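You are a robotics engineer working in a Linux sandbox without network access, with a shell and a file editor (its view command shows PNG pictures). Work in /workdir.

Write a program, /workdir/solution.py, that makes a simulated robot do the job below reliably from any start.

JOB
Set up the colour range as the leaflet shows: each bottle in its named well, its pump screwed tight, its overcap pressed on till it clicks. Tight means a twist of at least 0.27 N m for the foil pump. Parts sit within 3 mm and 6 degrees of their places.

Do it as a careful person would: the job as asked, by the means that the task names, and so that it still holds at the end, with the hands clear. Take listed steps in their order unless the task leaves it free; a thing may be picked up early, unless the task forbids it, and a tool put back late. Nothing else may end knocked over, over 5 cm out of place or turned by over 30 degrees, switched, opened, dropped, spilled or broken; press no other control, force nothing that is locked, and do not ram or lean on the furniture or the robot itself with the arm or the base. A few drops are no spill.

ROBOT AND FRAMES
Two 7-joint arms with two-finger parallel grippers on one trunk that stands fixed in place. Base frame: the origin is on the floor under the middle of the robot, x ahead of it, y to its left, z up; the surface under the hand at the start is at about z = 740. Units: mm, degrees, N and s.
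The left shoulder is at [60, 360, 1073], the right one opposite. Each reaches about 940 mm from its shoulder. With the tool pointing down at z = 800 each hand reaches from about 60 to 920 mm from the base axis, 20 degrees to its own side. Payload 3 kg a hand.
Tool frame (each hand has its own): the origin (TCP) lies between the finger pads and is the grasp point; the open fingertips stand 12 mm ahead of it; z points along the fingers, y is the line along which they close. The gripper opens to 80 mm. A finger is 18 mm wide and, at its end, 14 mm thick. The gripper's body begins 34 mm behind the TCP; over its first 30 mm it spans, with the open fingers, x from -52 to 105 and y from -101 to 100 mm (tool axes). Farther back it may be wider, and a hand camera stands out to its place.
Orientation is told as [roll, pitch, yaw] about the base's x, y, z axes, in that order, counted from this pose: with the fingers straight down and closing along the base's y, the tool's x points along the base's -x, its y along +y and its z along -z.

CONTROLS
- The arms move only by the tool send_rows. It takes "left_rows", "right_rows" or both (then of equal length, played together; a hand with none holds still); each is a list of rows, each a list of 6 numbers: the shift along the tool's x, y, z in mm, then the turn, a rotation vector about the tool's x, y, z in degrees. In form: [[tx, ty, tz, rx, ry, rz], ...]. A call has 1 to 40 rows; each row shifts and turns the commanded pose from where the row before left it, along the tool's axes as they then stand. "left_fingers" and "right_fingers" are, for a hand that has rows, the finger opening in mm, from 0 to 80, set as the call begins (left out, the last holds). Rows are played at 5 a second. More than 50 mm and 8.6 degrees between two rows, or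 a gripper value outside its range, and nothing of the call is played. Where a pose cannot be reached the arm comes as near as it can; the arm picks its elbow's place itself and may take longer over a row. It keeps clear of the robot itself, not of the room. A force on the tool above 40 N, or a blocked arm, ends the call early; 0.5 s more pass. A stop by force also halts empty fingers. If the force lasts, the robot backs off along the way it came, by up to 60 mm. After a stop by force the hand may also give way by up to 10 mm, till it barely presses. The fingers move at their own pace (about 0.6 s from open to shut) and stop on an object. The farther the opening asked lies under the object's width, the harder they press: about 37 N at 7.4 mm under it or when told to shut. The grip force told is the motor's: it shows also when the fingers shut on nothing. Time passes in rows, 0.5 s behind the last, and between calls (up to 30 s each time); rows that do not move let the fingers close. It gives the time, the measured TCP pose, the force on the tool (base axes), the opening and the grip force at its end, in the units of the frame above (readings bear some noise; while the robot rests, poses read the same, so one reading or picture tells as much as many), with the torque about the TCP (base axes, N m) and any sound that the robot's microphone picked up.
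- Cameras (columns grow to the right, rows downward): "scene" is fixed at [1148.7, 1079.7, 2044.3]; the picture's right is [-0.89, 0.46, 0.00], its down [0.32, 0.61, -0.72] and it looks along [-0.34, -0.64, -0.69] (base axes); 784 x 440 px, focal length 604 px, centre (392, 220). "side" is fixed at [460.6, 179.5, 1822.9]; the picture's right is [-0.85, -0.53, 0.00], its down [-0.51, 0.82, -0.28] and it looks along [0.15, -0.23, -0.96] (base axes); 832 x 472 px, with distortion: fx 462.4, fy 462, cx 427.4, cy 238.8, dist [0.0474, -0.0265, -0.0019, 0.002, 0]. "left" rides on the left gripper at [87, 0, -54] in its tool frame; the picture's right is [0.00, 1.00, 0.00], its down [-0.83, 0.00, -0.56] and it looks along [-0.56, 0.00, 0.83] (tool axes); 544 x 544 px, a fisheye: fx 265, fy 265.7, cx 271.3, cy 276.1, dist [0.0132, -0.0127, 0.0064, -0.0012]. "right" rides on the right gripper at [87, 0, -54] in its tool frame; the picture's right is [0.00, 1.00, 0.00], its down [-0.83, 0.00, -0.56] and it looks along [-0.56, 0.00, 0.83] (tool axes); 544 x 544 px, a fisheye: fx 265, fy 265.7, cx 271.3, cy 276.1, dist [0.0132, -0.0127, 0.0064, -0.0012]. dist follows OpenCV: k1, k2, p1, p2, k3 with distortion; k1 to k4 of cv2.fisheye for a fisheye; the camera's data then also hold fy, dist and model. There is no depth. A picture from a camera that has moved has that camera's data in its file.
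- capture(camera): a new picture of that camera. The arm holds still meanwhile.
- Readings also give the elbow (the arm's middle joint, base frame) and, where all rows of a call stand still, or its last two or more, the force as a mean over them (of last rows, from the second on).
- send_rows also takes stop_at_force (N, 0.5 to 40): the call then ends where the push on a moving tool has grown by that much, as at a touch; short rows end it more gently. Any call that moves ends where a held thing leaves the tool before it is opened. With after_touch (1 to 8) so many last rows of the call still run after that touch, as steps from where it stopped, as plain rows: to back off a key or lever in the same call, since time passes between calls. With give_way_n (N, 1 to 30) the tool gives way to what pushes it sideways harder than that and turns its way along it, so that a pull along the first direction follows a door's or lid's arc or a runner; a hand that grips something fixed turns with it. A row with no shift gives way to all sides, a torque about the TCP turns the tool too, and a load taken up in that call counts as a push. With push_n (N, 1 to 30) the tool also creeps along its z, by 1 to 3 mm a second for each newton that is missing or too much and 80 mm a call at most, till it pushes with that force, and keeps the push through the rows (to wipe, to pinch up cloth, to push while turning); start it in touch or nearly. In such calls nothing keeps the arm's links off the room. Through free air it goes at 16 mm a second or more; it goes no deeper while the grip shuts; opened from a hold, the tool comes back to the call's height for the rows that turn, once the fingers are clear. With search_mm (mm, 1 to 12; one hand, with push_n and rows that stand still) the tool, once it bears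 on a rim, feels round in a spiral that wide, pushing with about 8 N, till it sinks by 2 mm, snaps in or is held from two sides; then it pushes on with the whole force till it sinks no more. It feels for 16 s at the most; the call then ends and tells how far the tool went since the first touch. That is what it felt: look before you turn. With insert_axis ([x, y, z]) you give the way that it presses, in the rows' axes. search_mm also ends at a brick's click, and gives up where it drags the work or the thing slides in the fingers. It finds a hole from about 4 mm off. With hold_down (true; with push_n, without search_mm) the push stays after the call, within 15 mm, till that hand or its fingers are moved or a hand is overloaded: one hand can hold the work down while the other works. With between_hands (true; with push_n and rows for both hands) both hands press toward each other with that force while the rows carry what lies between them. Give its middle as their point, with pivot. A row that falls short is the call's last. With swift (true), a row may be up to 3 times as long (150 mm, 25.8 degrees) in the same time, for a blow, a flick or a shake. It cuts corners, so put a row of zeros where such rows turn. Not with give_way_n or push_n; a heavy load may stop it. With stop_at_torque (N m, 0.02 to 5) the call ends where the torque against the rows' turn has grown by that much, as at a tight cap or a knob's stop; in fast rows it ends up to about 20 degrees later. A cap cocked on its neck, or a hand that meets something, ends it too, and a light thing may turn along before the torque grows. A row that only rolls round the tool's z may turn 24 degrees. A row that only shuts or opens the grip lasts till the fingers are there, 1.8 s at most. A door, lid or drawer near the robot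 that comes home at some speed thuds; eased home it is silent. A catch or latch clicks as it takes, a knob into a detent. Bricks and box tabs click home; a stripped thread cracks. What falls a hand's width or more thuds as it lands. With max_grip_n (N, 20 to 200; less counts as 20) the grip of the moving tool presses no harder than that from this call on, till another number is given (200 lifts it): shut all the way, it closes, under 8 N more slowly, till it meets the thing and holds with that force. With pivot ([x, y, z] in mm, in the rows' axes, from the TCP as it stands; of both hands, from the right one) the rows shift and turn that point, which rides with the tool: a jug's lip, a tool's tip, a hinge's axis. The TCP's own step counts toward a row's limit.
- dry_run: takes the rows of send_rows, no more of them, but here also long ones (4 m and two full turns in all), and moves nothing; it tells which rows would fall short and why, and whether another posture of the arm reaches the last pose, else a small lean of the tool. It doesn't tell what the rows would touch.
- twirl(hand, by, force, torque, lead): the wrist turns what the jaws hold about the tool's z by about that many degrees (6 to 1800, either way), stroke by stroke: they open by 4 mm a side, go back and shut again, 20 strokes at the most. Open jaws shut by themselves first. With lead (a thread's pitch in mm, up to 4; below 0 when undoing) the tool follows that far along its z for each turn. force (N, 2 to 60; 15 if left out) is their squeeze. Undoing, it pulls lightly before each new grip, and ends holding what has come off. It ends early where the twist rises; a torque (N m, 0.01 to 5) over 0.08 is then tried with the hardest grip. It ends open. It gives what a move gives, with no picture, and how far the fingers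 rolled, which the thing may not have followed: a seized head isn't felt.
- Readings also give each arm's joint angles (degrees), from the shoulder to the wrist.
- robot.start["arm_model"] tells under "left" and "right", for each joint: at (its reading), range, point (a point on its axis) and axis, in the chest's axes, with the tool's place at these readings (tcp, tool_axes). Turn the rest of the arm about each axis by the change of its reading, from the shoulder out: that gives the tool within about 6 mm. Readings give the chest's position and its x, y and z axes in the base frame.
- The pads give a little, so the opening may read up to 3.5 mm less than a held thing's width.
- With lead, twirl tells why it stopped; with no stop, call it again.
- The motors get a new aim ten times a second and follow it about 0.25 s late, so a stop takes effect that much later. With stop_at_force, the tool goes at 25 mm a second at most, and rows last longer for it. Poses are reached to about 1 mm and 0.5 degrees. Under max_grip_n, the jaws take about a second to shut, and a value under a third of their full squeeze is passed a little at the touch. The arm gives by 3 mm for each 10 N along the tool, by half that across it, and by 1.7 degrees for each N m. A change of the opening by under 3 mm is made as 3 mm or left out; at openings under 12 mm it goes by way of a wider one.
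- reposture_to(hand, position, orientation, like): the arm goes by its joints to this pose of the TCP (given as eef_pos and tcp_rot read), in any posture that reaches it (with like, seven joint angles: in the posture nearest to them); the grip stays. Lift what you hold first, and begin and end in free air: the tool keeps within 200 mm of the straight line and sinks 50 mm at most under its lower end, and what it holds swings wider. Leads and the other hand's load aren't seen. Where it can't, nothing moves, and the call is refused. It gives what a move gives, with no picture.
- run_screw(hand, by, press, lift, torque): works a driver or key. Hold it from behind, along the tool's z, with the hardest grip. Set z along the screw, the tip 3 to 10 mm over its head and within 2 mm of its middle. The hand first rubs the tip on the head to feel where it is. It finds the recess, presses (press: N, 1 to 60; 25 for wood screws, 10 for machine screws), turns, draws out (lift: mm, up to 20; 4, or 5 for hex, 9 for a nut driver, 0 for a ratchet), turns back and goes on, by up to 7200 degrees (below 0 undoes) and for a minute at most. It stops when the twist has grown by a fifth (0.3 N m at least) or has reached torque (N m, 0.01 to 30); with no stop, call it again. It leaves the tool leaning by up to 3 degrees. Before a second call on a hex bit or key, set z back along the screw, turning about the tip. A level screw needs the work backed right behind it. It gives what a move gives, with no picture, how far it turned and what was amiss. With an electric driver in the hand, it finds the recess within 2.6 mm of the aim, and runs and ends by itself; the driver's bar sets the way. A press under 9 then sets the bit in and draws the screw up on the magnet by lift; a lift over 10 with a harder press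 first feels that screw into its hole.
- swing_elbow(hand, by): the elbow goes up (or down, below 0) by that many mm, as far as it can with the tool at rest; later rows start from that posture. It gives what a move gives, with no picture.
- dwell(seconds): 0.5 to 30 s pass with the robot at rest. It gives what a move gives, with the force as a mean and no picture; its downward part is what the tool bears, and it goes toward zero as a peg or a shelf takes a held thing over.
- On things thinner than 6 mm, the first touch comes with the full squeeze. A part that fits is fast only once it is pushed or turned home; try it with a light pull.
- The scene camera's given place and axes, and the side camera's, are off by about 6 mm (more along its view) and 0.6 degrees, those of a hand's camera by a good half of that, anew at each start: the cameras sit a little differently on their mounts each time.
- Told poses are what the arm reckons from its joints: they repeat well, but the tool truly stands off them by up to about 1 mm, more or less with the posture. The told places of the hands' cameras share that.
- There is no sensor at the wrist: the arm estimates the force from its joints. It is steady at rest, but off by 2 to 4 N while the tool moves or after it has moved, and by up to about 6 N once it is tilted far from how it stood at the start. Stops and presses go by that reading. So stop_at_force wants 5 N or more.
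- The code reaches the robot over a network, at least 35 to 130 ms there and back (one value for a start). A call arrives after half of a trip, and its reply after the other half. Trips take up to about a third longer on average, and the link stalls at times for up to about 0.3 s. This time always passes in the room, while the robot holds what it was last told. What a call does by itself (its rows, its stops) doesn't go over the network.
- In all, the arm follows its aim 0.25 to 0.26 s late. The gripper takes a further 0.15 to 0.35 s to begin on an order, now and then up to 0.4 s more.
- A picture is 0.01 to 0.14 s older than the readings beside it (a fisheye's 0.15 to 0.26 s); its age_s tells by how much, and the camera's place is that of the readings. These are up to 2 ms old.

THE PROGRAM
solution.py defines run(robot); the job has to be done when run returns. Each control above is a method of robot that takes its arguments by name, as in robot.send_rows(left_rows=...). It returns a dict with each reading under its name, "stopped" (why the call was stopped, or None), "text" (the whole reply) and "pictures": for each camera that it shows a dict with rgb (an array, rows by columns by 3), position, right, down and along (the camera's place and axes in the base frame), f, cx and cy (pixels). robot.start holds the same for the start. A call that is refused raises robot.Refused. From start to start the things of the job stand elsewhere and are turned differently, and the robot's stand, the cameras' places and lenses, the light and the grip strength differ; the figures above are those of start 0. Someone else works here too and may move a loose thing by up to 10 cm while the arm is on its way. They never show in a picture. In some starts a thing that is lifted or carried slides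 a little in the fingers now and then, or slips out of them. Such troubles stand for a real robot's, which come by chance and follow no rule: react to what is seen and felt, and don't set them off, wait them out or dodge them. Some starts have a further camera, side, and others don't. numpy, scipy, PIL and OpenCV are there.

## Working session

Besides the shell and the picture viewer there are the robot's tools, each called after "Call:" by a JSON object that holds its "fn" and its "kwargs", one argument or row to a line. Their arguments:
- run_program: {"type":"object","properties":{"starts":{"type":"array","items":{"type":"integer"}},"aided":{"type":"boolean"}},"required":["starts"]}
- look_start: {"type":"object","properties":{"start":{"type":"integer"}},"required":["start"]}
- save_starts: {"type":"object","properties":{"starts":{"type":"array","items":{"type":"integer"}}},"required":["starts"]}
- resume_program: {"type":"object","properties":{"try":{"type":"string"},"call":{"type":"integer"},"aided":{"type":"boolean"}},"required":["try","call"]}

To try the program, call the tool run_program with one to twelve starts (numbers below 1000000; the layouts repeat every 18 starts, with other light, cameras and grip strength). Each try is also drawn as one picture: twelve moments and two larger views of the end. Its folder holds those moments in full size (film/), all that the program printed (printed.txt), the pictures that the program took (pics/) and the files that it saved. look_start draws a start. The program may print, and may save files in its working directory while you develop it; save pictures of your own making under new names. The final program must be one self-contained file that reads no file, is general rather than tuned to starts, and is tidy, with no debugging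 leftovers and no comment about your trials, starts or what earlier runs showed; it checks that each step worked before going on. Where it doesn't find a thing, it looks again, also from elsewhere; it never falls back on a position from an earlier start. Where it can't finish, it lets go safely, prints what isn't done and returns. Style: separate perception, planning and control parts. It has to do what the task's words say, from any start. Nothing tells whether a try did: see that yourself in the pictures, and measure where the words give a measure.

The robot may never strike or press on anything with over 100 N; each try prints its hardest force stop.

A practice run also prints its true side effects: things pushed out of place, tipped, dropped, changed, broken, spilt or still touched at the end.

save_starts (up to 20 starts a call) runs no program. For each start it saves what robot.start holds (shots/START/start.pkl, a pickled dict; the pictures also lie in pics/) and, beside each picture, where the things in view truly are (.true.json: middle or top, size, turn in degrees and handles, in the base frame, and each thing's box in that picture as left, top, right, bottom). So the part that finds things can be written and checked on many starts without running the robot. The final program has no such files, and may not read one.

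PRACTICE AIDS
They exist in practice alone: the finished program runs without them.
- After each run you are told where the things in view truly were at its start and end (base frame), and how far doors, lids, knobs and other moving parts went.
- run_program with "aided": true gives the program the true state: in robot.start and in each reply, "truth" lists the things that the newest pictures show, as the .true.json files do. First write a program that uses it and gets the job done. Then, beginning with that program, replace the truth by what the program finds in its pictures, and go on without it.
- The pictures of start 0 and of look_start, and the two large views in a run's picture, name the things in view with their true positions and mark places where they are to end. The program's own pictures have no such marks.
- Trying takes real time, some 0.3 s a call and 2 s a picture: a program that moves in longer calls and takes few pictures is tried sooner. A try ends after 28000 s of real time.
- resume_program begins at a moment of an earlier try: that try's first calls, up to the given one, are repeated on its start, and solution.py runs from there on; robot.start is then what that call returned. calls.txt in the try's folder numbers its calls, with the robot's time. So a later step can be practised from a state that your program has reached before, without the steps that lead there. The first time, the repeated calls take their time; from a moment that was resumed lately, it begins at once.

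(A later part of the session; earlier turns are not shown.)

Call:
{"fn": "run_program", "kwargs": {
  "starts": [36,37,38,39,40,41,43,44,46,47,50,52],
  "aided": true
}}

```text
start 36: the program ran to its end; ended at 1499 s after 1028 calls; force stops 0; side effects: none; picture: runs/030_start36/film.png
truly, at the start (base frame, mm): display bottle middle [633.0, -92.0, 812.0], turned -48.0 degrees; display bottle middle [827.0, 231.0, 812.0], turned 168.0 degrees; display bottle middle [614.0, 64.0, 812.0], turned 41.0 degrees; display bottle middle [628.0, 195.0, 812.0], turned -173.0 degrees; display bottle middle [726.0, 289.0, 812.0], turned -144.0 degrees; foil pump middle [637.0, -226.0, 829.0], turned -90.0 degrees; pump overcap middle [547.0, 181.0, 761.0], turned 178.0 degrees; foil pump middle [637.0, -276.0, 829.0], turned -90.0 degrees; pump overcap middle [671.0, 78.0, 761.0], turned -53.0 degrees; foil pump middle [637.0, -326.0, 829.0], turned -90.0 degrees; pump overcap middle [742.0, 345.0, 761.0], turned -96.0 degrees; foil pump middle [637.0, -376.0, 829.0], turned -90.0 degrees; pump overcap middle [616.0, -27.0, 761.0], turned -142.0 degrees; foil pump middle [637.0, -426.0, 829.0], turned -90.0 degrees; pump overcap middle [788.0, 163.0, 761.0], turned -150.0 degrees; first foil pump head middle [637.0, -226.0, 901.0], slid to -0.0 (shut 0.0, open 5.0)
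truly, at the end (base frame, mm): display bottle middle [756.0, 99.0, 820.0], turned -110.0 degrees; display bottle middle [756.0, 35.0, 820.0], turned 23.0 degrees; display bottle middle [755.0, -29.0, 820.0], turned -56.0 degrees; display bottle middle [756.0, -93.0, 820.0], turned 58.0 degrees; display bottle middle [756.0, -157.0, 820.0], turned 130.0 degrees; foil pump middle [756.0, 99.0, 831.0], turned -33.0 degrees; pump overcap middle [756.0, 99.0, 901.0], turned 140.0 degrees; foil pump middle [756.0, 35.0, 831.0], turned 47.0 degrees; pump overcap middle [756.0, -157.0, 901.0], turned -175.0 degrees; foil pump middle [755.0, -29.0, 831.0], turned 93.0 degrees; pump overcap middle [755.0, -29.0, 901.0], turned -165.0 degrees; foil pump middle [756.0, -157.0, 831.0], turned 71.0 degrees; pump overcap middle [756.0, -93.0, 901.0], turned -167.0 degrees; foil pump middle [756.0, -93.0, 831.0], turned 21.0 degrees; pump overcap middle [756.0, 35.0, 901.0], turned 105.0 degrees
truly, parts that move: first foil pump head slides from 0 (shut) to 5 (open) mm: -0 at the start, -0 to -0 on the way, -0 at the end; third foil pump head slides from 0 (shut) to 5 (open) mm: -0 at the start, -0 to -0 on the way, -0 at the end; fifth foil pump head slides from 0 (shut) to 5 (open) mm: -0 at the start, -0 to -0 on the way, -0 at the end; second foil pump head slides from 0 (shut) to 5 (open) mm: -0 at the start, -0 to -0 on the way, -0 at the end; fourth foil pump head slides from 0 (shut) to 5 (open) mm: -0 at the start, -0 to -0 on the way, -0 at the end
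the overcap is not where it was; trying anew
The colour range is set up.

start 37: the program ran to its end; ended at 1901 s after 1290 calls; force stops 5, the hardest at 40 N; side effects: none; picture: runs/030_start37/film.png
truly, at the start (base frame, mm): display bottle middle [585.0, -57.0, 812.0], turned -92.0 degrees; display bottle middle [857.0, 203.0, 812.0], turned 53.0 degrees; display bottle middle [751.0, 91.0, 812.0], turned 45.0 degrees; display bottle middle [837.0, -73.0, 812.0], turned -94.0 degrees; display bottle middle [679.0, 384.0, 758.0], turned -179.0 degrees; foil pump middle [637.0, -326.0, 829.0], turned -90.0 degrees; pump overcap middle [643.0, 38.0, 761.0], turned -65.0 degrees; foil pump middle [637.0, -376.0, 829.0], turned -90.0 degrees; pump overcap middle [748.0, 207.0, 761.0], turned 130.0 degrees; foil pump middle [637.0, -426.0, 829.0], turned -90.0 degrees; pump overcap middle [565.0, 160.0, 761.0], turned -80.0 degrees; foil pump middle [637.0, -476.0, 829.0], turned -90.0 degrees; pump overcap middle [602.0, 343.0, 752.0], turned 111.0 degrees; foil pump middle [637.0, -526.0, 829.0], turned -90.0 degrees; pump overcap middle [825.0, 107.0, 761.0], turned -151.0 degrees; first foil pump head middle [637.0, -326.0, 901.0], slid to -0.0 (shut 0.0, open 5.0)
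truly, at the end (base frame, mm): display bottle middle [756.0, -2.0, 820.0], turned 159.0 degrees; display bottle middle [756.0, -65.0, 820.0], turned -79.0 degrees; display bottle middle [756.0, -129.0, 820.0], turned -89.0 degrees; display bottle middle [756.0, -193.0, 820.0], turned -169.0 degrees; display bottle middle [756.0, -257.0, 820.0], turned 109.0 degrees; foil pump middle [756.0, -2.0, 831.0], turned -36.0 degrees; pump overcap middle [756.0, -65.0, 901.0], turned -120.0 degrees; foil pump middle [756.0, -257.0, 831.0], turned 1.0 degrees; pump overcap middle [756.0, -2.0, 901.0], turned 75.0 degrees; foil pump middle [756.0, -65.0, 831.0], turned 104.0 degrees; pump overcap middle [756.0, -129.0, 901.0], turned -180.0 degrees; foil pump middle [756.0, -129.0, 831.0], turned 44.0 degrees; pump overcap middle [756.0, -257.0, 901.0], turned 44.0 degrees; foil pump middle [756.0, -193.0, 831.0], turned 45.0 degrees; pump overcap middle [756.0, -193.0, 901.0], turned -178.0 degrees
truly, parts that move: first foil pump head slides from 0 (shut) to 5 (open) mm: -0 at the start, -0 to -0 on the way, -0 at the end; third foil pump head slides from 0 (shut) to 5 (open) mm: -0 at the start, -0 to -0 on the way, -0 at the end; fifth foil pump head slides from 0 (shut) to 5 (open) mm: -0 at the start, -0 to -0 on the way, -0 at the end; fourth foil pump head slides from 0 (shut) to 5 (open) mm: -0 at the start, -0 to -0 on the way, -0 at the end; second foil pump head slides from 0 (shut) to 5 (open) mm: -0 at the start, -0 to -0 on the way, -0 at the end
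the overcap is not where it was; trying anew
The colour range is set up.

start 38: the program ran to its end; ended at 930 s after 656 calls; force stops 0; side effects: none; picture: runs/030_start38/film.png
truly, at the start (base frame, mm): display bottle middle [811.0, 209.0, 812.0], turned 36.0 degrees; display bottle middle [828.0, 396.0, 812.0], turned 151.0 degrees; display bottle middle [560.0, 67.0, 812.0], turned -59.0 degrees; display bottle middle [713.0, 300.0, 812.0], turned 48.0 degrees; display bottle middle [560.0, 400.0, 812.0], turned 62.0 degrees; foil pump middle [637.0, -226.0, 829.0], turned -90.0 degrees; pump overcap middle [635.0, 134.0, 761.0], turned -73.0 degrees; foil pump middle [637.0, -276.0, 829.0], turned -90.0 degrees; pump overcap middle [784.0, 269.0, 761.0], turned 94.0 degrees; foil pump middle [637.0, -326.0, 829.0], turned -90.0 degrees; pump overcap middle [825.0, 125.0, 761.0], turned 131.0 degrees; foil pump middle [637.0, -376.0, 829.0], turned -90.0 degrees; pump overcap middle [620.0, 235.0, 761.0], turned -5.0 degrees; foil pump middle [637.0, -426.0, 829.0], turned -90.0 degrees; pump overcap middle [547.0, 244.0, 761.0], turned 179.0 degrees; first foil pump head middle [637.0, -226.0, 901.0], slid to -0.0 (shut 0.0, open 5.0)
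truly, at the end (base frame, mm): display bottle middle [756.0, 99.0, 820.0], turned -80.0 degrees; display bottle middle [755.0, 34.0, 820.0], turned -27.0 degrees; display bottle middle [756.0, -30.0, 820.0], turned 172.0 degrees; display bottle middle [755.0, -94.0, 820.0], turned -60.0 degrees; display bottle middle [755.0, -158.0, 820.0], turned 60.0 degrees; foil pump middle [756.0, 99.0, 831.0], turned -37.0 degrees; pump overcap middle [635.0, 134.0, 761.0], turned -73.0 degrees; foil pump middle [755.0, 34.0, 831.0], turned 12.0 degrees; pump overcap middle [784.0, 269.0, 761.0], turned 94.0 degrees; foil pump middle [756.0, -30.0, 831.0], turned 81.0 degrees; pump overcap middle [579.0, -80.0, 762.0], turned 0.0 degrees; foil pump middle [684.0, -57.0, 763.0], turned -172.0 degrees; pump overcap middle [620.0, 235.0, 761.0], turned -5.0 degrees; foil pump middle [755.0, -94.0, 831.0], turned -15.0 degrees; pump overcap middle [547.0, 244.0, 761.0], turned 179.0 degrees
truly, parts that move: first foil pump head slides from 0 (shut) to 5 (open) mm: -0 at the start, -0 to -0 on the way, -0 at the end; third foil pump head slides from 0 (shut) to 5 (open) mm: -0 at the start, -0 to -0 on the way, -0 at the end; fifth foil pump head slides from 0 (shut) to 5 (open) mm: -0 at the start, -0 to -0 on the way, -0 at the end; second foil pump head slides from 0 (shut) to 5 (open) mm: -0 at the start, -0 to -0 on the way, -0 at the end; fourth foil pump head slides from 0 (shut) to 5 (open) mm: -0 at the start, -0 to -0 on the way, -0 at the end
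the pump slipped out of the right hand; trying anew
Cannot go on: 'NoneType' object has no attribute 'shape'
Not done: the black well has no clicked overcap; the white well has no clicked overcap; the blue well has no clicked overcap; the amber well has no clicked overcap; the clear well has no tight pump.

start 39: the program ran to its end; ended at 208 s after 156 calls; force stops 0; side effects: none; picture: runs/030_start39/film.png
truly, at the start (base frame, mm): display bottle middle [515.0, -237.0, 812.0], turned -166.0 degrees; display bottle middle [403.0, 243.0, 812.0], turned -48.0 degrees; display bottle middle [399.0, 117.0, 812.0], turned -131.0 degrees; display bottle middle [448.0, 41.0, 812.0], turned 9.0 degrees; display bottle middle [644.0, 299.0, 812.0], turned -171.0 degrees; foil pump middle [487.0, -326.0, 829.0], turned -90.0 degrees; pump overcap middle [599.0, 67.0, 761.0], turned -171.0 degrees; foil pump middle [487.0, -376.0, 829.0], turned -90.0 degrees; pump overcap middle [471.0, -81.0, 761.0], turned -130.0 degrees; foil pump middle [487.0, -426.0, 829.0], turned -90.0 degrees; pump overcap middle [518.0, -133.0, 761.0], turned 33.0 degrees; foil pump middle [487.0, -476.0, 829.0], turned -90.0 degrees; pump overcap middle [500.0, 111.0, 761.0], turned 137.0 degrees; foil pump middle [487.0, -526.0, 829.0], turned -90.0 degrees; pump overcap middle [425.0, -83.0, 761.0], turned -109.0 degrees; first foil pump head middle [487.0, -326.0, 901.0], slid to -0.0 (shut 0.0, open 5.0)
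truly, at the end (base frame, mm): display bottle middle [605.0, -2.0, 820.0], turned -150.0 degrees; display bottle middle [605.0, -65.0, 820.0], turned -62.0 degrees; display bottle middle [398.0, 117.0, 812.0], turned -128.0 degrees; display bottle middle [448.0, 41.0, 812.0], turned 9.0 degrees; display bottle middle [644.0, 299.0, 812.0], turned -171.0 degrees; foil pump middle [487.0, -326.0, 829.0], turned -90.0 degrees; pump overcap middle [599.0, 67.0, 761.0], turned -171.0 degrees; foil pump middle [487.0, -376.0, 829.0], turned -90.0 degrees; pump overcap middle [471.0, -81.0, 761.0], turned -130.0 degrees; foil pump middle [487.0, -426.0, 829.0], turned -90.0 degrees; pump overcap middle [518.0, -133.0, 761.0], turned 33.0 degrees; foil pump middle [487.0, -476.0, 829.0], turned -90.0 degrees; pump overcap middle [500.0, 111.0, 761.0], turned 137.0 degrees; foil pump middle [487.0, -526.0, 829.0], turned -90.0 degrees; pump overcap middle [425.0, -83.0, 761.0], turned -109.0 degrees; third foil pump head middle [487.0, -426.0, 901.0], slid to -0.0 (shut 0.0, open 5.0)
truly, parts that move: first foil pump head slides from 0 (shut) to 5 (open) mm: -0 at the start, -0 to -0 on the way, -0 at the end; third foil pump head slides from 0 (shut) to 5 (open) mm: -0 at the start, -0 to -0 on the way, -0 at the end
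the blue bottle slipped out of the right hand; trying anew
Cannot go on: 'NoneType' object has no attribute 'shape'
Not done: the black well has no tight pump; the white well has no tight pump; the blue well has no bottle; the amber well has no bottle; the clear well has no bottle.

start 40: the program ran to its end; ended at 1483 s after 1002 calls; force stops 2, the hardest at 41 N; side effects: none; picture: runs/030_start40/film.png
truly, at the start (base frame, mm): display bottle middle [525.0, 3.0, 812.0], turned 80.0 degrees; display bottle middle [564.0, 473.0, 758.0], turned 0.0 degrees; display bottle middle [492.0, 92.0, 812.0], turned -17.0 degrees; display bottle middle [566.0, 118.0, 812.0], turned -147.0 degrees; display bottle middle [457.0, 194.0, 812.0], turned 55.0 degrees; foil pump middle [537.0, -226.0, 829.0], turned -90.0 degrees; pump overcap middle [473.0, 283.0, 761.0], turned 167.0 degrees; foil pump middle [537.0, -276.0, 829.0], turned -90.0 degrees; pump overcap middle [654.0, 361.0, 761.0], turned -86.0 degrees; foil pump middle [537.0, -326.0, 829.0], turned -90.0 degrees; pump overcap middle [562.0, 54.0, 761.0], turned 102.0 degrees; foil pump middle [537.0, -376.0, 829.0], turned -90.0 degrees; pump overcap middle [606.0, 189.0, 761.0], turned 160.0 degrees; foil pump middle [537.0, -426.0, 829.0], turned -90.0 degrees; pump overcap middle [565.0, 369.0, 761.0], turned 8.0 degrees; first foil pump head middle [537.0, -226.0, 901.0], slid to -0.0 (shut 0.0, open 5.0)
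truly, at the end (base frame, mm): display bottle middle [655.0, 98.0, 820.0], turned -6.0 degrees; display bottle middle [656.0, 34.0, 820.0], turned -87.0 degrees; display bottle middle [655.0, -30.0, 820.0], turned -121.0 degrees; display bottle middle [655.0, -93.0, 820.0], turned 173.0 degrees; display bottle middle [655.0, -158.0, 820.0], turned 127.0 degrees; foil pump middle [655.0, 98.0, 831.0], turned -73.0 degrees; pump overcap middle [655.0, 98.0, 901.0], turned 90.0 degrees; foil pump middle [656.0, 34.0, 831.0], turned 30.0 degrees; pump overcap middle [656.0, 34.0, 901.0], turned -164.0 degrees; foil pump middle [655.0, -30.0, 831.0], turned -136.0 degrees; pump overcap middle [655.0, -158.0, 901.0], turned -105.0 degrees; foil pump middle [655.0, -158.0, 831.0], turned -100.0 degrees; pump overcap middle [655.0, -30.0, 901.0], turned -42.0 degrees; foil pump middle [655.0, -93.0, 831.0], turned 120.0 degrees; pump overcap middle [655.0, -93.0, 901.0], turned -45.0 degrees
truly, parts that move: first foil pump head slides from 0 (shut) to 5 (open) mm: -0 at the start, -0 to -0 on the way, -0 at the end; third foil pump head slides from 0 (shut) to 5 (open) mm: -0 at the start, -0 to -0 on the way, -0 at the end; fifth foil pump head slides from 0 (shut) to 5 (open) mm: -0 at the start, -0 to -0 on the way, -0 at the end; second foil pump head slides from 0 (shut) to 5 (open) mm: -0 at the start, -0 to -0 on the way, -0 at the end; fourth foil pump head slides from 0 (shut) to 5 (open) mm: -0 at the start, -0 to -0 on the way, -0 at the end
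The colour range is set up.

start 41: the program ran to its end; ended at 173 s after 129 calls; force stops 0; side effects: none; picture: runs/030_start41/film.png
truly, at the start (base frame, mm): display bottle middle [539.0, -77.0, 812.0], turned -141.0 degrees; display bottle middle [712.0, 226.0, 812.0], turned 142.0 degrees; display bottle middle [593.0, 27.0, 812.0], turned -15.0 degrees; display bottle middle [875.0, 299.0, 758.0], turned 86.0 degrees; display bottle middle [710.0, 316.0, 812.0], turned 37.0 degrees; foil pump middle [587.0, -226.0, 829.0], turned -90.0 degrees; pump overcap middle [591.0, 365.0, 761.0], turned -131.0 degrees; foil pump middle [587.0, -276.0, 829.0], turned -90.0 degrees; pump overcap middle [506.0, 244.0, 761.0], turned 18.0 degrees; foil pump middle [587.0, -326.0, 829.0], turned -90.0 degrees; pump overcap middle [642.0, 246.0, 761.0], turned 82.0 degrees; foil pump middle [587.0, -376.0, 829.0], turned -90.0 degrees; pump overcap middle [508.0, 145.0, 761.0], turned 124.0 degrees; foil pump middle [587.0, -426.0, 829.0], turned -90.0 degrees; pump overcap middle [691.0, 402.0, 761.0], turned -140.0 degrees; first foil pump head middle [587.0, -226.0, 901.0], slid to -0.0 (shut 0.0, open 5.0)
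truly, at the end (base frame, mm): display bottle middle [704.0, 98.0, 820.0], turned -110.0 degrees; display bottle middle [716.0, 179.0, 812.0], turned 148.0 degrees; display bottle middle [593.0, 27.0, 812.0], turned -15.0 degrees; display bottle middle [875.0, 299.0, 758.0], turned 86.0 degrees; display bottle middle [710.0, 316.0, 812.0], turned 37.0 degrees; foil pump middle [587.0, -226.0, 829.0], turned -90.0 degrees; pump overcap middle [591.0, 365.0, 761.0], turned -131.0 degrees; foil pump middle [587.0, -276.0, 829.0], turned -90.0 degrees; pump overcap middle [506.0, 244.0, 761.0], turned 18.0 degrees; foil pump middle [587.0, -326.0, 829.0], turned -90.0 degrees; pump overcap middle [642.0, 246.0, 761.0], turned 82.0 degrees; foil pump middle [587.0, -376.0, 829.0], turned -90.0 degrees; pump overcap middle [508.0, 145.0, 761.0], turned 124.0 degrees; foil pump middle [587.0, -426.0, 829.0], turned -90.0 degrees; pump overcap middle [691.0, 402.0, 761.0], turned -140.0 degrees; fifth foil pump head middle [587.0, -426.0, 901.0], slid to -0.0 (shut 0.0, open 5.0)
truly, parts that move: first foil pump head slides from 0 (shut) to 5 (open) mm: -0 at the start, -0 to -0 on the way, -0 at the end; third foil pump head slides from 0 (shut) to 5 (open) mm: -0 at the start, -0 to -0 on the way, -0 at the end; fifth foil pump head slides from 0 (shut) to 5 (open) mm: -0 at the start, -0 to -0 on the way, -0 at the end
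the white bottle slipped out of the left hand; trying anew
Cannot go on: 'NoneType' object has no attribute 'shape'
Not done: the black well has no tight pump; the white well has no bottle; the blue well has no bottle; the amber well has no bottle; the clear well has no bottle.

start 43: the program ran to its end; ended at 872 s after 557 calls; force stops 0; side effects: none; picture: runs/030_start43/film.png
truly, at the start (base frame, mm): display bottle middle [478.0, 131.0, 812.0], turned -11.0 degrees; display bottle middle [699.0, 346.0, 812.0], turned -84.0 degrees; display bottle middle [504.0, 276.0, 812.0], turned 12.0 degrees; display bottle middle [481.0, 68.0, 812.0], turned -154.0 degrees; display bottle middle [547.0, 397.0, 812.0], turned 66.0 degrees; foil pump middle [487.0, -226.0, 829.0], turned -90.0 degrees; pump overcap middle [425.0, 87.0, 761.0], turned 25.0 degrees; foil pump middle [487.0, -276.0, 829.0], turned -90.0 degrees; pump overcap middle [691.0, 135.0, 761.0], turned -172.0 degrees; foil pump middle [487.0, -326.0, 829.0], turned -90.0 degrees; pump overcap middle [645.0, 197.0, 761.0], turned -85.0 degrees; foil pump middle [487.0, -376.0, 829.0], turned -90.0 degrees; pump overcap middle [447.0, 9.0, 761.0], turned -64.0 degrees; foil pump middle [487.0, -426.0, 829.0], turned -90.0 degrees; pump overcap middle [474.0, -117.0, 761.0], turned 27.0 degrees; second foil pump head middle [487.0, -276.0, 901.0], slid to -0.0 (shut 0.0, open 5.0)
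truly, at the end (base frame, mm): display bottle middle [478.0, 131.0, 812.0], turned -11.0 degrees; display bottle middle [699.0, 346.0, 812.0], turned -84.0 degrees; display bottle middle [504.0, 276.0, 812.0], turned 12.0 degrees; display bottle middle [481.0, 68.0, 812.0], turned -154.0 degrees; display bottle middle [547.0, 397.0, 812.0], turned 66.0 degrees; foil pump middle [487.0, -226.0, 829.0], turned -90.0 degrees; pump overcap middle [425.0, 87.0, 761.0], turned 25.0 degrees; foil pump middle [487.0, -276.0, 829.0], turned -90.0 degrees; pump overcap middle [691.0, 135.0, 761.0], turned -172.0 degrees; foil pump middle [487.0, -326.0, 829.0], turned -90.0 degrees; pump overcap middle [645.0, 197.0, 761.0], turned -85.0 degrees; foil pump middle [487.0, -376.0, 829.0], turned -90.0 degrees; pump overcap middle [447.0, 9.0, 761.0], turned -64.0 degrees; foil pump middle [487.0, -426.0, 829.0], turned -90.0 degrees; pump overcap middle [474.0, -117.0, 761.0], turned 27.0 degrees; fifth foil pump head middle [487.0, -426.0, 901.0], slid to -0.0 (shut 0.0, open 5.0)
truly, parts that move: second foil pump head slides from 0 (shut) to 5 (open) mm: -0 at the start, -0 to -0 on the way, -0 at the end; first foil pump head slides from 0 (shut) to 5 (open) mm: -0 at the start, -0 to -0 on the way, -0 at the end; third foil pump head slides from 0 (shut) to 5 (open) mm: -0 at the start, -0 to -0 on the way, -0 at the end; fifth foil pump head slides from 0 (shut) to 5 (open) mm: -0 at the start, -0 to -0 on the way, -0 at the end; fourth foil pump head slides from 0 (shut) to 5 (open) mm: -0 at the start, -0 to -0 on the way, -0 at the end
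no bottle can be brought to the black well; trying anew
no bottle can be brought to the white well; trying anew
no bottle can be brought to the blue well; trying anew
no bottle can be brought to the amber well; trying anew
no bottle is found for the clear well; trying anew
no bottle can be brought to the black well; trying anew
no bottle can be brought to the white well; trying anew
no bottle can be brought to the blue well; trying anew
no bottle can be brought to the amber well; trying anew
no bottle is found for the clear well; trying anew
no bottle can be brought to the black well; trying anew
no bottle can be brought to the white well; trying anew
no bottle can be brought to the blue well; trying anew
no bottle can be brought to the amber well; trying anew
no bottle is found for the clear well; trying anew
no bottle can be brought to the black well; trying anew
no bottle can be brought to the white well; trying anew
no bottle can be brought to the blue well; trying anew
no bottle can be brought to the amber well; trying anew
no bottle is found for the clear well; trying anew
no bottle can be brought to the black well; trying anew
no bottle can be brought to the white well; trying anew
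no bottle can be brought to the blue well; trying anew
no bottle can be brought to the amber well; trying anew
no bottle is found for the clear well; trying anew
Not done: the black well has no bottle; the white well has no bottle; the blue well has no bottle; the amber well has no bottle; the clear well has no bottle.

start 44: the program ran to its end; ended at 139 s after 99 calls; force stops 0; side effects: none; picture: runs/030_start44/film.png
truly, at the start (base frame, mm): display bottle middle [460.0, 188.0, 812.0], turned -165.0 degrees; display bottle middle [689.0, 338.0, 812.0], turned 135.0 degrees; display bottle middle [669.0, 234.0, 812.0], turned -140.0 degrees; display bottle middle [451.0, 457.0, 812.0], turned 45.0 degrees; display bottle middle [500.0, 94.0, 812.0], turned 37.0 degrees; foil pump middle [487.0, -176.0, 829.0], turned -90.0 degrees; pump overcap middle [433.0, 264.0, 761.0], turned -161.0 degrees; foil pump middle [487.0, -226.0, 829.0], turned -90.0 degrees; pump overcap middle [589.0, 350.0, 761.0], turned -92.0 degrees; foil pump middle [487.0, -276.0, 829.0], turned -90.0 degrees; pump overcap middle [484.0, -3.0, 761.0], turned -74.0 degrees; foil pump middle [487.0, -326.0, 829.0], turned -90.0 degrees; pump overcap middle [681.0, 179.0, 761.0], turned -146.0 degrees; foil pump middle [487.0, -376.0, 829.0], turned -90.0 degrees; pump overcap middle [674.0, 15.0, 761.0], turned -168.0 degrees; first foil pump head middle [487.0, -176.0, 901.0], slid to -0.0 (shut 0.0, open 5.0)
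truly, at the end (base frame, mm): display bottle middle [460.0, 188.0, 812.0], turned -165.0 degrees; display bottle middle [689.0, 338.0, 812.0], turned 135.0 degrees; display bottle middle [669.0, 234.0, 812.0], turned -140.0 degrees; display bottle middle [451.0, 457.0, 812.0], turned 45.0 degrees; display bottle middle [500.0, 94.0, 812.0], turned 37.0 degrees; foil pump middle [487.0, -176.0, 829.0], turned -90.0 degrees; pump overcap middle [433.0, 264.0, 761.0], turned -161.0 degrees; foil pump middle [487.0, -226.0, 829.0], turned -90.0 degrees; pump overcap middle [589.0, 350.0, 761.0], turned -92.0 degrees; foil pump middle [487.0, -276.0, 829.0], turned -90.0 degrees; pump overcap middle [484.0, -3.0, 761.0], turned -74.0 degrees; foil pump middle [487.0, -326.0, 829.0], turned -90.0 degrees; pump overcap middle [681.0, 179.0, 761.0], turned -146.0 degrees; foil pump middle [487.0, -376.0, 829.0], turned -90.0 degrees; pump overcap middle [673.0, 15.0, 762.0], turned 102.0 degrees; fifth foil pump head middle [487.0, -376.0, 901.0], slid to -0.0 (shut 0.0, open 5.0)
truly, parts that move: first foil pump head slides from 0 (shut) to 5 (open) mm: -0 at the start, -0 to -0 on the way, -0 at the end; third foil pump head slides from 0 (shut) to 5 (open) mm: -0 at the start, -0 to -0 on the way, -0 at the end; fifth foil pump head slides from 0 (shut) to 5 (open) mm: -0 at the start, -0 to -0 on the way, -0 at the end
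the overcap slipped out of the left hand; trying anew
Cannot go on: 'NoneType' object has no attribute 'shape'
Not done: the black well has no bottle; the white well has no bottle; the blue well has no bottle; the amber well has no bottle; the clear well has no bottle.

start 46: the program ran to its end; ended at 2173 s after 1461 calls; force stops 0; side effects: range dome is still touched; picture: runs/030_start46/film.png
truly, at the start (base frame, mm): display bottle middle [549.0, 85.0, 812.0], turned -104.0 degrees; display bottle middle [655.0, 293.0, 812.0], turned -36.0 degrees; display bottle middle [698.0, 183.0, 812.0], turned -168.0 degrees; display bottle middle [722.0, 46.0, 812.0], turned 2.0 degrees; display bottle middle [695.0, 424.0, 759.0], turned -10.0 degrees; foil pump middle [537.0, -276.0, 829.0], turned -90.0 degrees; pump overcap middle [695.0, 133.0, 761.0], turned -115.0 degrees; foil pump middle [537.0, -326.0, 829.0], turned -90.0 degrees; pump overcap middle [464.0, 125.0, 761.0], turned 75.0 degrees; foil pump middle [537.0, -376.0, 829.0], turned -90.0 degrees; pump overcap middle [505.0, -44.0, 761.0], turned 78.0 degrees; foil pump middle [537.0, -426.0, 829.0], turned -90.0 degrees; pump overcap middle [503.0, 169.0, 761.0], turned -105.0 degrees; foil pump middle [537.0, -476.0, 829.0], turned -90.0 degrees; pump overcap middle [566.0, -171.0, 761.0], turned 56.0 degrees; first foil pump head middle [537.0, -276.0, 901.0], slid to -0.0 (shut 0.0, open 5.0)
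truly, at the end (base frame, mm): display bottle middle [656.0, 48.0, 820.0], turned -104.0 degrees; display bottle middle [655.0, -15.0, 820.0], turned -174.0 degrees; display bottle middle [656.0, -79.0, 820.0], turned 40.0 degrees; display bottle middle [655.0, -143.0, 820.0], turned 141.0 degrees; display bottle middle [655.0, -207.0, 820.0], turned 112.0 degrees; foil pump middle [656.0, 48.0, 831.0], turned -179.0 degrees; pump overcap middle [655.0, -143.0, 901.0], turned -136.0 degrees; foil pump middle [655.0, -15.0, 831.0], turned -65.0 degrees; pump overcap middle [656.0, 48.0, 901.0], turned 76.0 degrees; foil pump middle [655.0, -207.0, 831.0], turned -12.0 degrees; pump overcap middle [542.0, 170.0, 935.0], turned -31.0 degrees; foil pump middle [656.0, -79.0, 831.0], turned 42.0 degrees; pump overcap middle [655.0, -15.0, 901.0], turned 90.0 degrees; foil pump middle [655.0, -143.0, 831.0], turned 58.0 degrees; pump overcap middle [566.0, -171.0, 761.0], turned 56.0 degrees; first foil pump head middle [656.0, 48.0, 903.0], slid to -0.0 (shut 0.0, open 5.0)
truly, parts that move: first foil pump head slides from 0 (shut) to 5 (open) mm: -0 at the start, -0 to -0 on the way, -0 at the end; third foil pump head slides from 0 (shut) to 5 (open) mm: -0 at the start, -0 to -0 on the way, -0 at the end; fourth foil pump head slides from 0 (shut) to 5 (open) mm: -0 at the start, -0 to -0 on the way, -0 at the end; second foil pump head slides from 0 (shut) to 5 (open) mm: -0 at the start, -0 to -0 on the way, -0 at the end; fifth foil pump head slides from 0 (shut) to 5 (open) mm: -0 at the start, -0 to -0 on the way, -0 at the end
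the amber bottle does not find its way in at the amber well; trying anew
the pump is not where it was; trying anew
no pump is found for the blue well; trying anew
no pump is found for the blue well; trying anew
no pump is found for the blue well; trying anew
no pump is found for the blue well; trying anew
Cannot go on: 'picture budget spent'
crashed pose, hand.width, hand.load)
                ~~~~~~~~~~~~^^
  File "solution.py", line 2194, in _saved
    if DEV['n'] >= DEV.get('budget', 230): raise KeyError('picture budget spent')
                                           ^^^^^^^^^^^^^^^^^^^^^^^^^^^^^^^^^^^^^^
KeyError: 'picture budget spent'

start 47: the program ran to its end; ended at 284 s after 197 calls; force stops 0; side effects: none; picture: runs/030_start47/film.png
truly, at the start (base frame, mm): display bottle middle [677.0, 139.0, 812.0], turned 94.0 degrees; display bottle middle [488.0, -54.0, 812.0], turned 160.0 degrees; display bottle middle [459.0, 473.0, 758.0], turned 180.0 degrees; display bottle middle [691.0, 360.0, 812.0], turned 70.0 degrees; display bottle middle [619.0, 369.0, 812.0], turned -11.0 degrees; foil pump middle [487.0, -226.0, 829.0], turned -90.0 degrees; pump overcap middle [556.0, 268.0, 761.0], turned -90.0 degrees; foil pump middle [487.0, -276.0, 829.0], turned -90.0 degrees; pump overcap middle [431.0, 311.0, 761.0], turned 103.0 degrees; foil pump middle [487.0, -326.0, 829.0], turned -90.0 degrees; pump overcap middle [595.0, 241.0, 761.0], turned -42.0 degrees; foil pump middle [487.0, -376.0, 829.0], turned -90.0 degrees; pump overcap middle [412.0, 173.0, 761.0], turned -174.0 degrees; foil pump middle [487.0, -426.0, 829.0], turned -90.0 degrees; pump overcap middle [408.0, -97.0, 761.0], turned 123.0 degrees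; first foil pump head middle [487.0, -226.0, 901.0], slid to -0.0 (shut 0.0, open 5.0)
truly, at the end (base frame, mm): display bottle middle [605.0, 98.0, 820.0], turned 94.0 degrees; display bottle middle [605.0, 34.0, 820.0], turned 176.0 degrees; display bottle middle [463.0, -22.0, 768.0], turned 46.0 degrees; display bottle middle [695.0, 26.0, 769.0], turned 3.0 degrees; display bottle middle [619.0, 369.0, 812.0], turned -11.0 degrees; foil pump middle [487.0, -226.0, 829.0], turned -90.0 degrees; pump overcap middle [556.0, 268.0, 761.0], turned -90.0 degrees; foil pump middle [487.0, -276.0, 829.0], turned -90.0 degrees; pump overcap middle [431.0, 311.0, 761.0], turned 103.0 degrees; foil pump middle [487.0, -326.0, 829.0], turned -90.0 degrees; pump overcap middle [595.0, 241.0, 761.0], turned -42.0 degrees; foil pump middle [487.0, -376.0, 829.0], turned -90.0 degrees; pump overcap middle [412.0, 173.0, 761.0], turned -174.0 degrees; foil pump middle [487.0, -426.0, 829.0], turned -90.0 degrees; pump overcap middle [408.0, -97.0, 761.0], turned 123.0 degrees; fifth foil pump head middle [487.0, -426.0, 901.0], slid to -0.0 (shut 0.0, open 5.0)
truly, parts that move: first foil pump head slides from 0 (shut) to 5 (open) mm: -0 at the start, -0 to -0 on the way, -0 at the end; third foil pump head slides from 0 (shut) to 5 (open) mm: -0 at the start, -0 to -0 on the way, -0 at the end; fifth foil pump head slides from 0 (shut) to 5 (open) mm: -0 at the start, -0 to -0 on the way, -0 at the end
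the fingers did not close well on the blue bottle; trying anew
the amber bottle slipped out of the left hand; trying anew
Cannot go on: 'NoneType' object has no attribute 'shape'
Not done: the black well has no tight pump; the white well has no tight pump; the blue well has no bottle; the amber well has no bottle; the clear well has no bottle.

start 50: the program ran to its end; ended at 2145 s after 1433 calls; force stops 7, the hardest at 40 N; side effects: none; picture: runs/030_start50/film.png
truly, at the start (base frame, mm): display bottle middle [516.0, 98.0, 812.0], turned 141.0 degrees; display bottle middle [475.0, 393.0, 812.0], turned 168.0 degrees; display bottle middle [430.0, -9.0, 812.0], turned 15.0 degrees; display bottle middle [572.0, 216.0, 812.0], turned 14.0 degrees; display bottle middle [776.0, 260.0, 759.0], turned 98.0 degrees; foil pump middle [487.0, -226.0, 829.0], turned -90.0 degrees; pump overcap middle [425.0, 406.0, 761.0], turned 139.0 degrees; foil pump middle [487.0, -276.0, 829.0], turned -90.0 degrees; pump overcap middle [412.0, 309.0, 761.0], turned 177.0 degrees; foil pump middle [487.0, -326.0, 829.0], turned -90.0 degrees; pump overcap middle [434.0, 86.0, 761.0], turned 1.0 degrees; foil pump middle [487.0, -376.0, 829.0], turned -90.0 degrees; pump overcap middle [684.0, 319.0, 761.0], turned 81.0 degrees; foil pump middle [487.0, -426.0, 829.0], turned -90.0 degrees; pump overcap middle [671.0, 32.0, 761.0], turned -57.0 degrees; first foil pump head middle [487.0, -226.0, 901.0], slid to -0.0 (shut 0.0, open 5.0)
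truly, at the end (base frame, mm): display bottle middle [606.0, 98.0, 820.0], turned 1.0 degrees; display bottle middle [606.0, 35.0, 820.0], turned 12.0 degrees; display bottle middle [605.0, -30.0, 820.0], turned 55.0 degrees; display bottle middle [606.0, -93.0, 820.0], turned -137.0 degrees; display bottle middle [605.0, -158.0, 820.0], turned 23.0 degrees; foil pump middle [606.0, 98.0, 831.0], turned -29.0 degrees; pump overcap middle [605.0, -158.0, 901.0], turned 59.0 degrees; foil pump middle [606.0, 35.0, 831.0], turned -112.0 degrees; pump overcap middle [606.0, 35.0, 901.0], turned -60.0 degrees; foil pump middle [605.0, -30.0, 831.0], turned 174.0 degrees; pump overcap middle [605.0, -30.0, 901.0], turned -9.0 degrees; foil pump middle [605.0, -158.0, 831.0], turned 170.0 degrees; pump overcap middle [606.0, 98.0, 901.0], turned 45.0 degrees; foil pump middle [606.0, -93.0, 831.0], turned -30.0 degrees; pump overcap middle [606.0, -93.0, 901.0], turned -179.0 degrees; pump hanger middle [487.0, -326.0, 808.0], turned -90.0 degrees
truly, parts that move: first foil pump head slides from 0 (shut) to 5 (open) mm: -0 at the start, -0 to -0 on the way, -0 at the end; third foil pump head slides from 0 (shut) to 5 (open) mm: -0 at the start, -0 to 3 on the way, -0 at the end; fifth foil pump head slides from 0 (shut) to 5 (open) mm: -0 at the start, -0 to -0 on the way, -0 at the end; second foil pump head slides from 0 (shut) to 5 (open) mm: -0 at the start, -0 to 1.8 on the way, -0 at the end; fourth foil pump head slides from 0 (shut) to 5 (open) mm: -0 at the start, -0 to -0 on the way, -0 at the end
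the overcap does not go home at the white well; trying anew
the overcap does not go home at the blue well; trying anew
the overcap does not go over the pump at the amber well, so it must be upside down; trying anew
The colour range is set up.

start 52: the program ran to its end; ended at 1858 s after 1191 calls; force stops 7, the hardest at 43 N; side effects: none; picture: runs/030_start52/film.png
truly, at the start (base frame, mm): display bottle middle [545.0, -53.0, 812.0], turned 30.0 degrees; display bottle middle [487.0, 245.0, 812.0], turned -21.0 degrees; display bottle middle [516.0, 25.0, 812.0], turned 141.0 degrees; display bottle middle [621.0, 366.0, 812.0], turned 69.0 degrees; display bottle middle [824.0, 353.0, 758.0], turned -90.0 degrees; foil pump middle [537.0, -226.0, 829.0], turned -90.0 degrees; pump overcap middle [681.0, 163.0, 761.0], turned 27.0 degrees; foil pump middle [537.0, -276.0, 829.0], turned -90.0 degrees; pump overcap middle [850.0, 233.0, 752.0], turned 13.0 degrees; foil pump middle [537.0, -326.0, 829.0], turned -90.0 degrees; pump overcap middle [708.0, 357.0, 761.0], turned -14.0 degrees; foil pump middle [537.0, -376.0, 829.0], turned -90.0 degrees; pump overcap middle [521.0, 80.0, 761.0], turned 177.0 degrees; foil pump middle [537.0, -426.0, 829.0], turned -90.0 degrees; pump overcap middle [459.0, 401.0, 761.0], turned -19.0 degrees; first foil pump head middle [537.0, -226.0, 901.0], slid to -0.0 (shut 0.0, open 5.0)
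truly, at the end (base frame, mm): display bottle middle [657.0, 99.0, 820.0], turned -118.0 degrees; display bottle middle [656.0, 35.0, 820.0], turned -128.0 degrees; display bottle middle [656.0, -29.0, 820.0], turned 62.0 degrees; display bottle middle [655.0, -93.0, 820.0], turned -63.0 degrees; display bottle middle [655.0, -157.0, 820.0], turned 77.0 degrees; foil pump middle [657.0, 99.0, 831.0], turned -88.0 degrees; pump overcap middle [655.0, -157.0, 901.0], turned -60.0 degrees; foil pump middle [656.0, 35.0, 831.0], turned 53.0 degrees; pump overcap middle [656.0, 35.0, 901.0], turned -128.0 degrees; foil pump middle [656.0, -29.0, 831.0], turned 57.0 degrees; pump overcap middle [657.0, 99.0, 901.0], turned 75.0 degrees; foil pump middle [655.0, -157.0, 831.0], turned -52.0 degrees; pump overcap middle [656.0, -29.0, 901.0], turned 114.0 degrees; foil pump middle [655.0, -93.0, 831.0], turned -10.0 degrees
truly, parts that move: first foil pump head slides from 0 (shut) to 5 (open) mm: -0 at the start, -0 to -0 on the way, -0 at the end; third foil pump head slides from 0 (shut) to 5 (open) mm: -0 at the start, -0 to -0 on the way, -0 at the end; fifth foil pump head slides from 0 (shut) to 5 (open) mm: -0 at the start, -0 to -0 on the way, -0 at the end; second foil pump head slides from 0 (shut) to 5 (open) mm: -0 at the start, -0 to -0 on the way, -0 at the end; fourth foil pump head slides from 0 (shut) to 5 (open) mm: -0 at the start, -0 to -0 on the way, -0 at the end
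the overcap is not where it was; trying anew
the overcap does not go over the pump at the clear well, so it must be upside down; trying anew
The colour range is set up.
```

```bash
cd /workdir; for s in 36 37 38 39 40 41 43 44 46 47 50 52; do echo "$s $(tail -1 runs/030_start$s/log.txt)"; done; for s in 38 39 41 44 47; do echo == $s; grep -B7 -A3 -m1 "slipped" runs/030_start$s/log.txt | cut -c1-330; done
```

```text
36 end; real 2173 pics 132 calls 1028
37 end; real 2587 pics 182 calls 1290
38 end; real 1425 pics 86 calls 656
39 end; real 330 pics 32 calls 156
40 end; real 2191 pics 123 calls 1002
41 end; real 314 pics 27 calls 129
43 end; real 1091 pics 130 calls 557
44 end; real 258 pics 22 calls 99
46 end; real 2854 pics 230 calls 1461
47 end; real 447 pics 38 calls 197
50 end; real 3151 pics 189 calls 1433
52 end; real 2528 pics 155 calls 1191
== 38
   647 r 7 {'force': 7.0} t 915.1 p [637.1, -376.7, 883.3] r [  0.   0. -45.] q7 39 F [-0.8, 0.8, 0.0] Tz 0.08 w 41.0 g 0.0  
   648 r 4 {'n': 20.0, 'fingers': 0.0} t 917.4 p [637.2, -376.7, 883.4] r [  0.   0. -45.] q7 39 F [-0.7, 0.7, 0.1] Tz 0.07 w 26.1 g 20.7  
   649 r 4 {'n': 200.0, 'fingers': 0.0} t 918.8 p [637.2, -376.7, 883.3] r [  0.   0. -45.] q7 39 F [-0.5, 0.7, 0.2] Tz 0.07 w 26.0 g 32.9  
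   650 r 11  t 921.5 p [636.9, -376.9, 1005.2] r [  0.   0. -45.] q7 42 F [-1.0, -0.4, -0.2] Tz -0.2 w 26.0 g 33.3 true-err [0.9, -0.7, -0.1] tilt 0 yaw -90.0 
>> insert clear
   652 r 2  t 922.7 p [637.2, -376.3, 1035.1] r [  0.   0. -45.] q7 42 F [1.0, -0.2, -0.5] Tz -0.08 w 26.0 g 33.8 true-err [0.1, -0.2, -0.2] tilt 0 yaw -90.0 
   653 r 8  t 924.3 p [717.5, -266.9, 1042.0] r [ -1.  -1. -53.] q7 60 F [-1.1, 0.7, 0.8] Tz -0.06 w 0.0 g 26.5 true-err [-37.4, -174.1, 156.7] tilt 0 yaw -15.0 ['heard: thud', 'stopped in row 5 (right hand): the held thing left the tool; the commanded pose is now the measured one']
!! the pump slipped out of the right hand; trying anew
   654 r 4 {'fingers': 41.0} t 926.1 p [717.4, -267.4, 1041.9] r [ -1.  -1. -53.] q7 60 F [-0.3, 0.0, 0.1] Tz -0.08 w 41.4 g 0.0  
!! Cannot go on: 'NoneType' object has no attribute 'shape'
Traceback (most recent call last):
== 39
   pic 32 right
   refit blue bottle@[399.2, 117.2, 812.5]ax[0.0, 0.0, 1.0] moved [0.4, -0.0, 0.0] q 0.23 true-err [0.2, 0.2, 0.5] tilt 0 yaw -131.0
   148 r 1  t 193.7 p [399.1, 117.6, 893.9] r [ -0.   0. -15.] q7 68 F [0.7, 1.0, 0.0] Tz 0.12 w 42.0 g 0.0  
   149 r 7 {'force': 7.0} t 195.7 p [399.2, 116.9, 868.2] r [  0.  -0. -15.] q7 67 F [-0.2, 1.7, 0.5] Tz 0.0 w 42.0 g 0.1  
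   150 r 4 {'n': 20.0, 'fingers': 0.0} t 197.8 p [399.3, 117.2, 868.8] r [  0.  -0. -15.] q7 67 F [-0.4, 0.7, 2.8] Tz 0.0 w 22.6 g 17.8  
   151 r 4 {'n': 200.0, 'fingers': 0.0} t 199.2 p [399.3, 117.2, 868.8] r [  0.  -0. -15.] q7 67 F [-0.3, 0.7, 2.8] Tz 0.0 w 22.6 g 29.6  
   152 r 2  t 200.4 p [399.3, 117.5, 888.0] r [  0.  -0. -15.] q7 68 F [-0.4, 1.9, -0.9] Tz -0.01 w 12.6 g 0.1 true-err [1.2, 0.7, 19.7] tilt 0 yaw -128.0 ['stopped in row 2 (right hand): the held thing left the tool; the commanded pose is now the measured one']
!! the blue bottle slipped out of the right hand; trying anew
   153 r 4 {'fingers': 42.0} t 202.2 p [399.3, 117.5, 888.1] r [  0.  -0. -15.] q7 68 F [-0.4, 1.9, -0.8] Tz -0.01 w 42.0 g 0.0  
!! Cannot go on: 'NoneType' object has no attribute 'shape'
Traceback (most recent call last):
== 41
   120 l 7 {'force': 7.0} t 158.5 p [712.8, 226.2, 868.2] r [ 0.  0. 45.] q7 53 F [-0.8, 0.3, 0.6] Tz 0.21 w 42.2 g 0.0  
   121 l 4 {'n': 20.0, 'fingers': 0.0} t 160.7 p [713.0, 226.2, 869.0] r [ 0.  0. 45.] q7 53 F [-0.9, 0.7, 2.2] Tz 0.05 w 22.6 g 20.8  
   122 l 4 {'n': 200.0, 'fingers': 0.0} t 162.1 p [713.0, 226.1, 869.0] r [ 0.  0. 45.] q7 53 F [-0.9, 0.6, 2.2] Tz 0.05 w 22.6 g 34.1  
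   123 l 2  t 163.0 p [713.0, 226.8, 887.7] r [ 0.  0. 45.] q7 53 F [0.4, 0.5, -1.8] Tz -0.3 w 22.6 g 33.7 true-err [1.2, 0.0, 0.2] tilt 0 yaw 143.0 
>> insert white
   125 l 7  t 165.1 p [713.6, 226.9, 1032.9] r [ 0.  0. 45.] q7 54 F [-0.2, 1.8, -0.1] Tz -0.16 w 22.2 g 34.0 true-err [0.7, 0.2, 0.4] tilt 0 yaw 143.0 
   126 l 7  t 166.4 p [716.9, 147.6, 1033.9] r [ 0.  0. 44.] q7 60 F [-0.8, 0.3, -0.1] Tz 0.03 w 0.0 g 26.2 true-err [13.0, 49.9, 157.4] tilt 0 yaw -110.0 ['heard: thud', 'stopped in row 3 (left hand): the held thing left the tool; the commanded pose is now the measured one']
!! the white bottle slipped out of the left hand; trying anew
   127 l 4 {'fingers': 42.0} t 168.3 p [716.9, 147.7, 1033.9] r [ 0.  0. 45.] q7 61 F [-0.7, 0.5, 0.1] Tz 0.02 w 41.8 g 0.1  
!! Cannot go on: 'NoneType' object has no attribute 'shape'
Traceback (most recent call last):
== 44
   89 l 12  t 122.0 p [675.2, 15.5, 796.3] r [-0. 15. 12.] q7 33 F [-1.1, 1.2, 1.6] Tz 0.15 w 36.7 g 0.1  
   pic 22 left
   refit overcap@[674.3, 14.4, 761.5]ax[0.98, 0.2, 0.0] moved [1.5, -0.6, 0.0] q 0.44 true-err [0.3, -0.6, 0.5] tilt 90 yaw -168.0
   92 l 1  t 124.2 p [677.2, 15.1, 792.3] r [-0. 15. 12.] q7 32 F [-0.1, 2.2, 1.5] Tz 0.12 w 36.7 g 0.1  
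   93 l 7 {'force': 7.0} t 126.2 p [676.6, 15.3, 766.5] r [-0. 15. 12.] q7 32 F [-0.6, 1.7, 0.2] Tz 0.18 w 36.7 g 0.1  
   94 l 4 {'n': 20.0, 'fingers': 0.0} t 128.6 p [676.6, 15.3, 766.5] r [-0. 15. 12.] q7 32 F [-0.5, 1.6, 0.3] Tz 0.19 w 21.8 g 18.3  
   95 l 2  t 129.6 p [676.4, 15.5, 786.1] r [ 0. 15. 12.] q7 32 F [1.1, 2.3, -1.6] Tz 0.13 w 22.1 g 0.2 true-err [-0.0, 0.0, 0.1] tilt 90 yaw -34.0 
!! the overcap slipped out of the left hand; trying anew
   96 l 4 {'fingers': 37.0} t 131.3 p [676.7, 15.1, 786.8] r [ 0. 15. 12.] q7 32 F [0.8, 2.6, -2.7] Tz 0.08 w 37.0 g 0.1  
!! Cannot go on: 'NoneType' object has no attribute 'shape'
Traceback (most recent call last):
== 47
   188 l 7 {'force': 7.0} t 267.8 p [690.5, 360.0, 868.2] r [ 0. -0. 60.] q7 66 F [2.1, 1.3, -1.8] Tz 0.0 w 43.3 g 0.0  
   189 l 4 {'n': 20.0, 'fingers': 0.0} t 270.2 p [690.5, 359.9, 868.6] r [ 0. -0. 60.] q7 66 F [0.5, 1.3, -0.2] Tz -0.07 w 22.2 g 18.3  
   190 l 4 {'n': 200.0, 'fingers': 0.0} t 271.6 p [690.5, 359.9, 868.6] r [ 0. -0. 60.] q7 66 F [0.4, 1.5, -0.2] Tz -0.07 w 22.2 g 35.5  
   191 l 2  t 272.6 p [690.0, 360.0, 888.5] r [ 0. -0. 60.] q7 65 F [1.5, 0.7, -1.3] Tz -0.06 w 22.2 g 36.1 true-err [0.0, 0.1, 0.4] tilt 0 yaw 70.0 
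>> insert amber
   193 l 7  t 274.7 p [690.8, 359.6, 1033.3] r [ 0. -0. 60.] q7 63 F [2.1, 0.2, -0.5] Tz -0.19 w 22.2 g 35.9 true-err [-0.2, -0.3, 0.2] tilt 0 yaw 70.0 
   194 l 15  t 277.1 p [679.2, 77.7, 1035.3] r [-0.  0. 14.] q7 45 F [1.7, 1.1, -1.9] Tz 0.02 w 0.0 g 28.2 true-err [73.9, -20.7, 159.2] tilt 0 yaw 94.0 ['heard: thud', 'stopped in row 10 (left hand): the held thing left the tool; the commanded pose is now the measured one']
!! the amber bottle slipped out of the left hand; trying anew
   195 l 4 {'fingers': 42.0} t 279.1 p [679.6, 77.7, 1035.7] r [-0.  0. 14.] q7 45 F [0.2, 0.3, -1.7] Tz 0.0 w 42.1 g 0.1  
!! Cannot go on: 'NoneType' object has no attribute 'shape'
Traceback (most recent call last):
```

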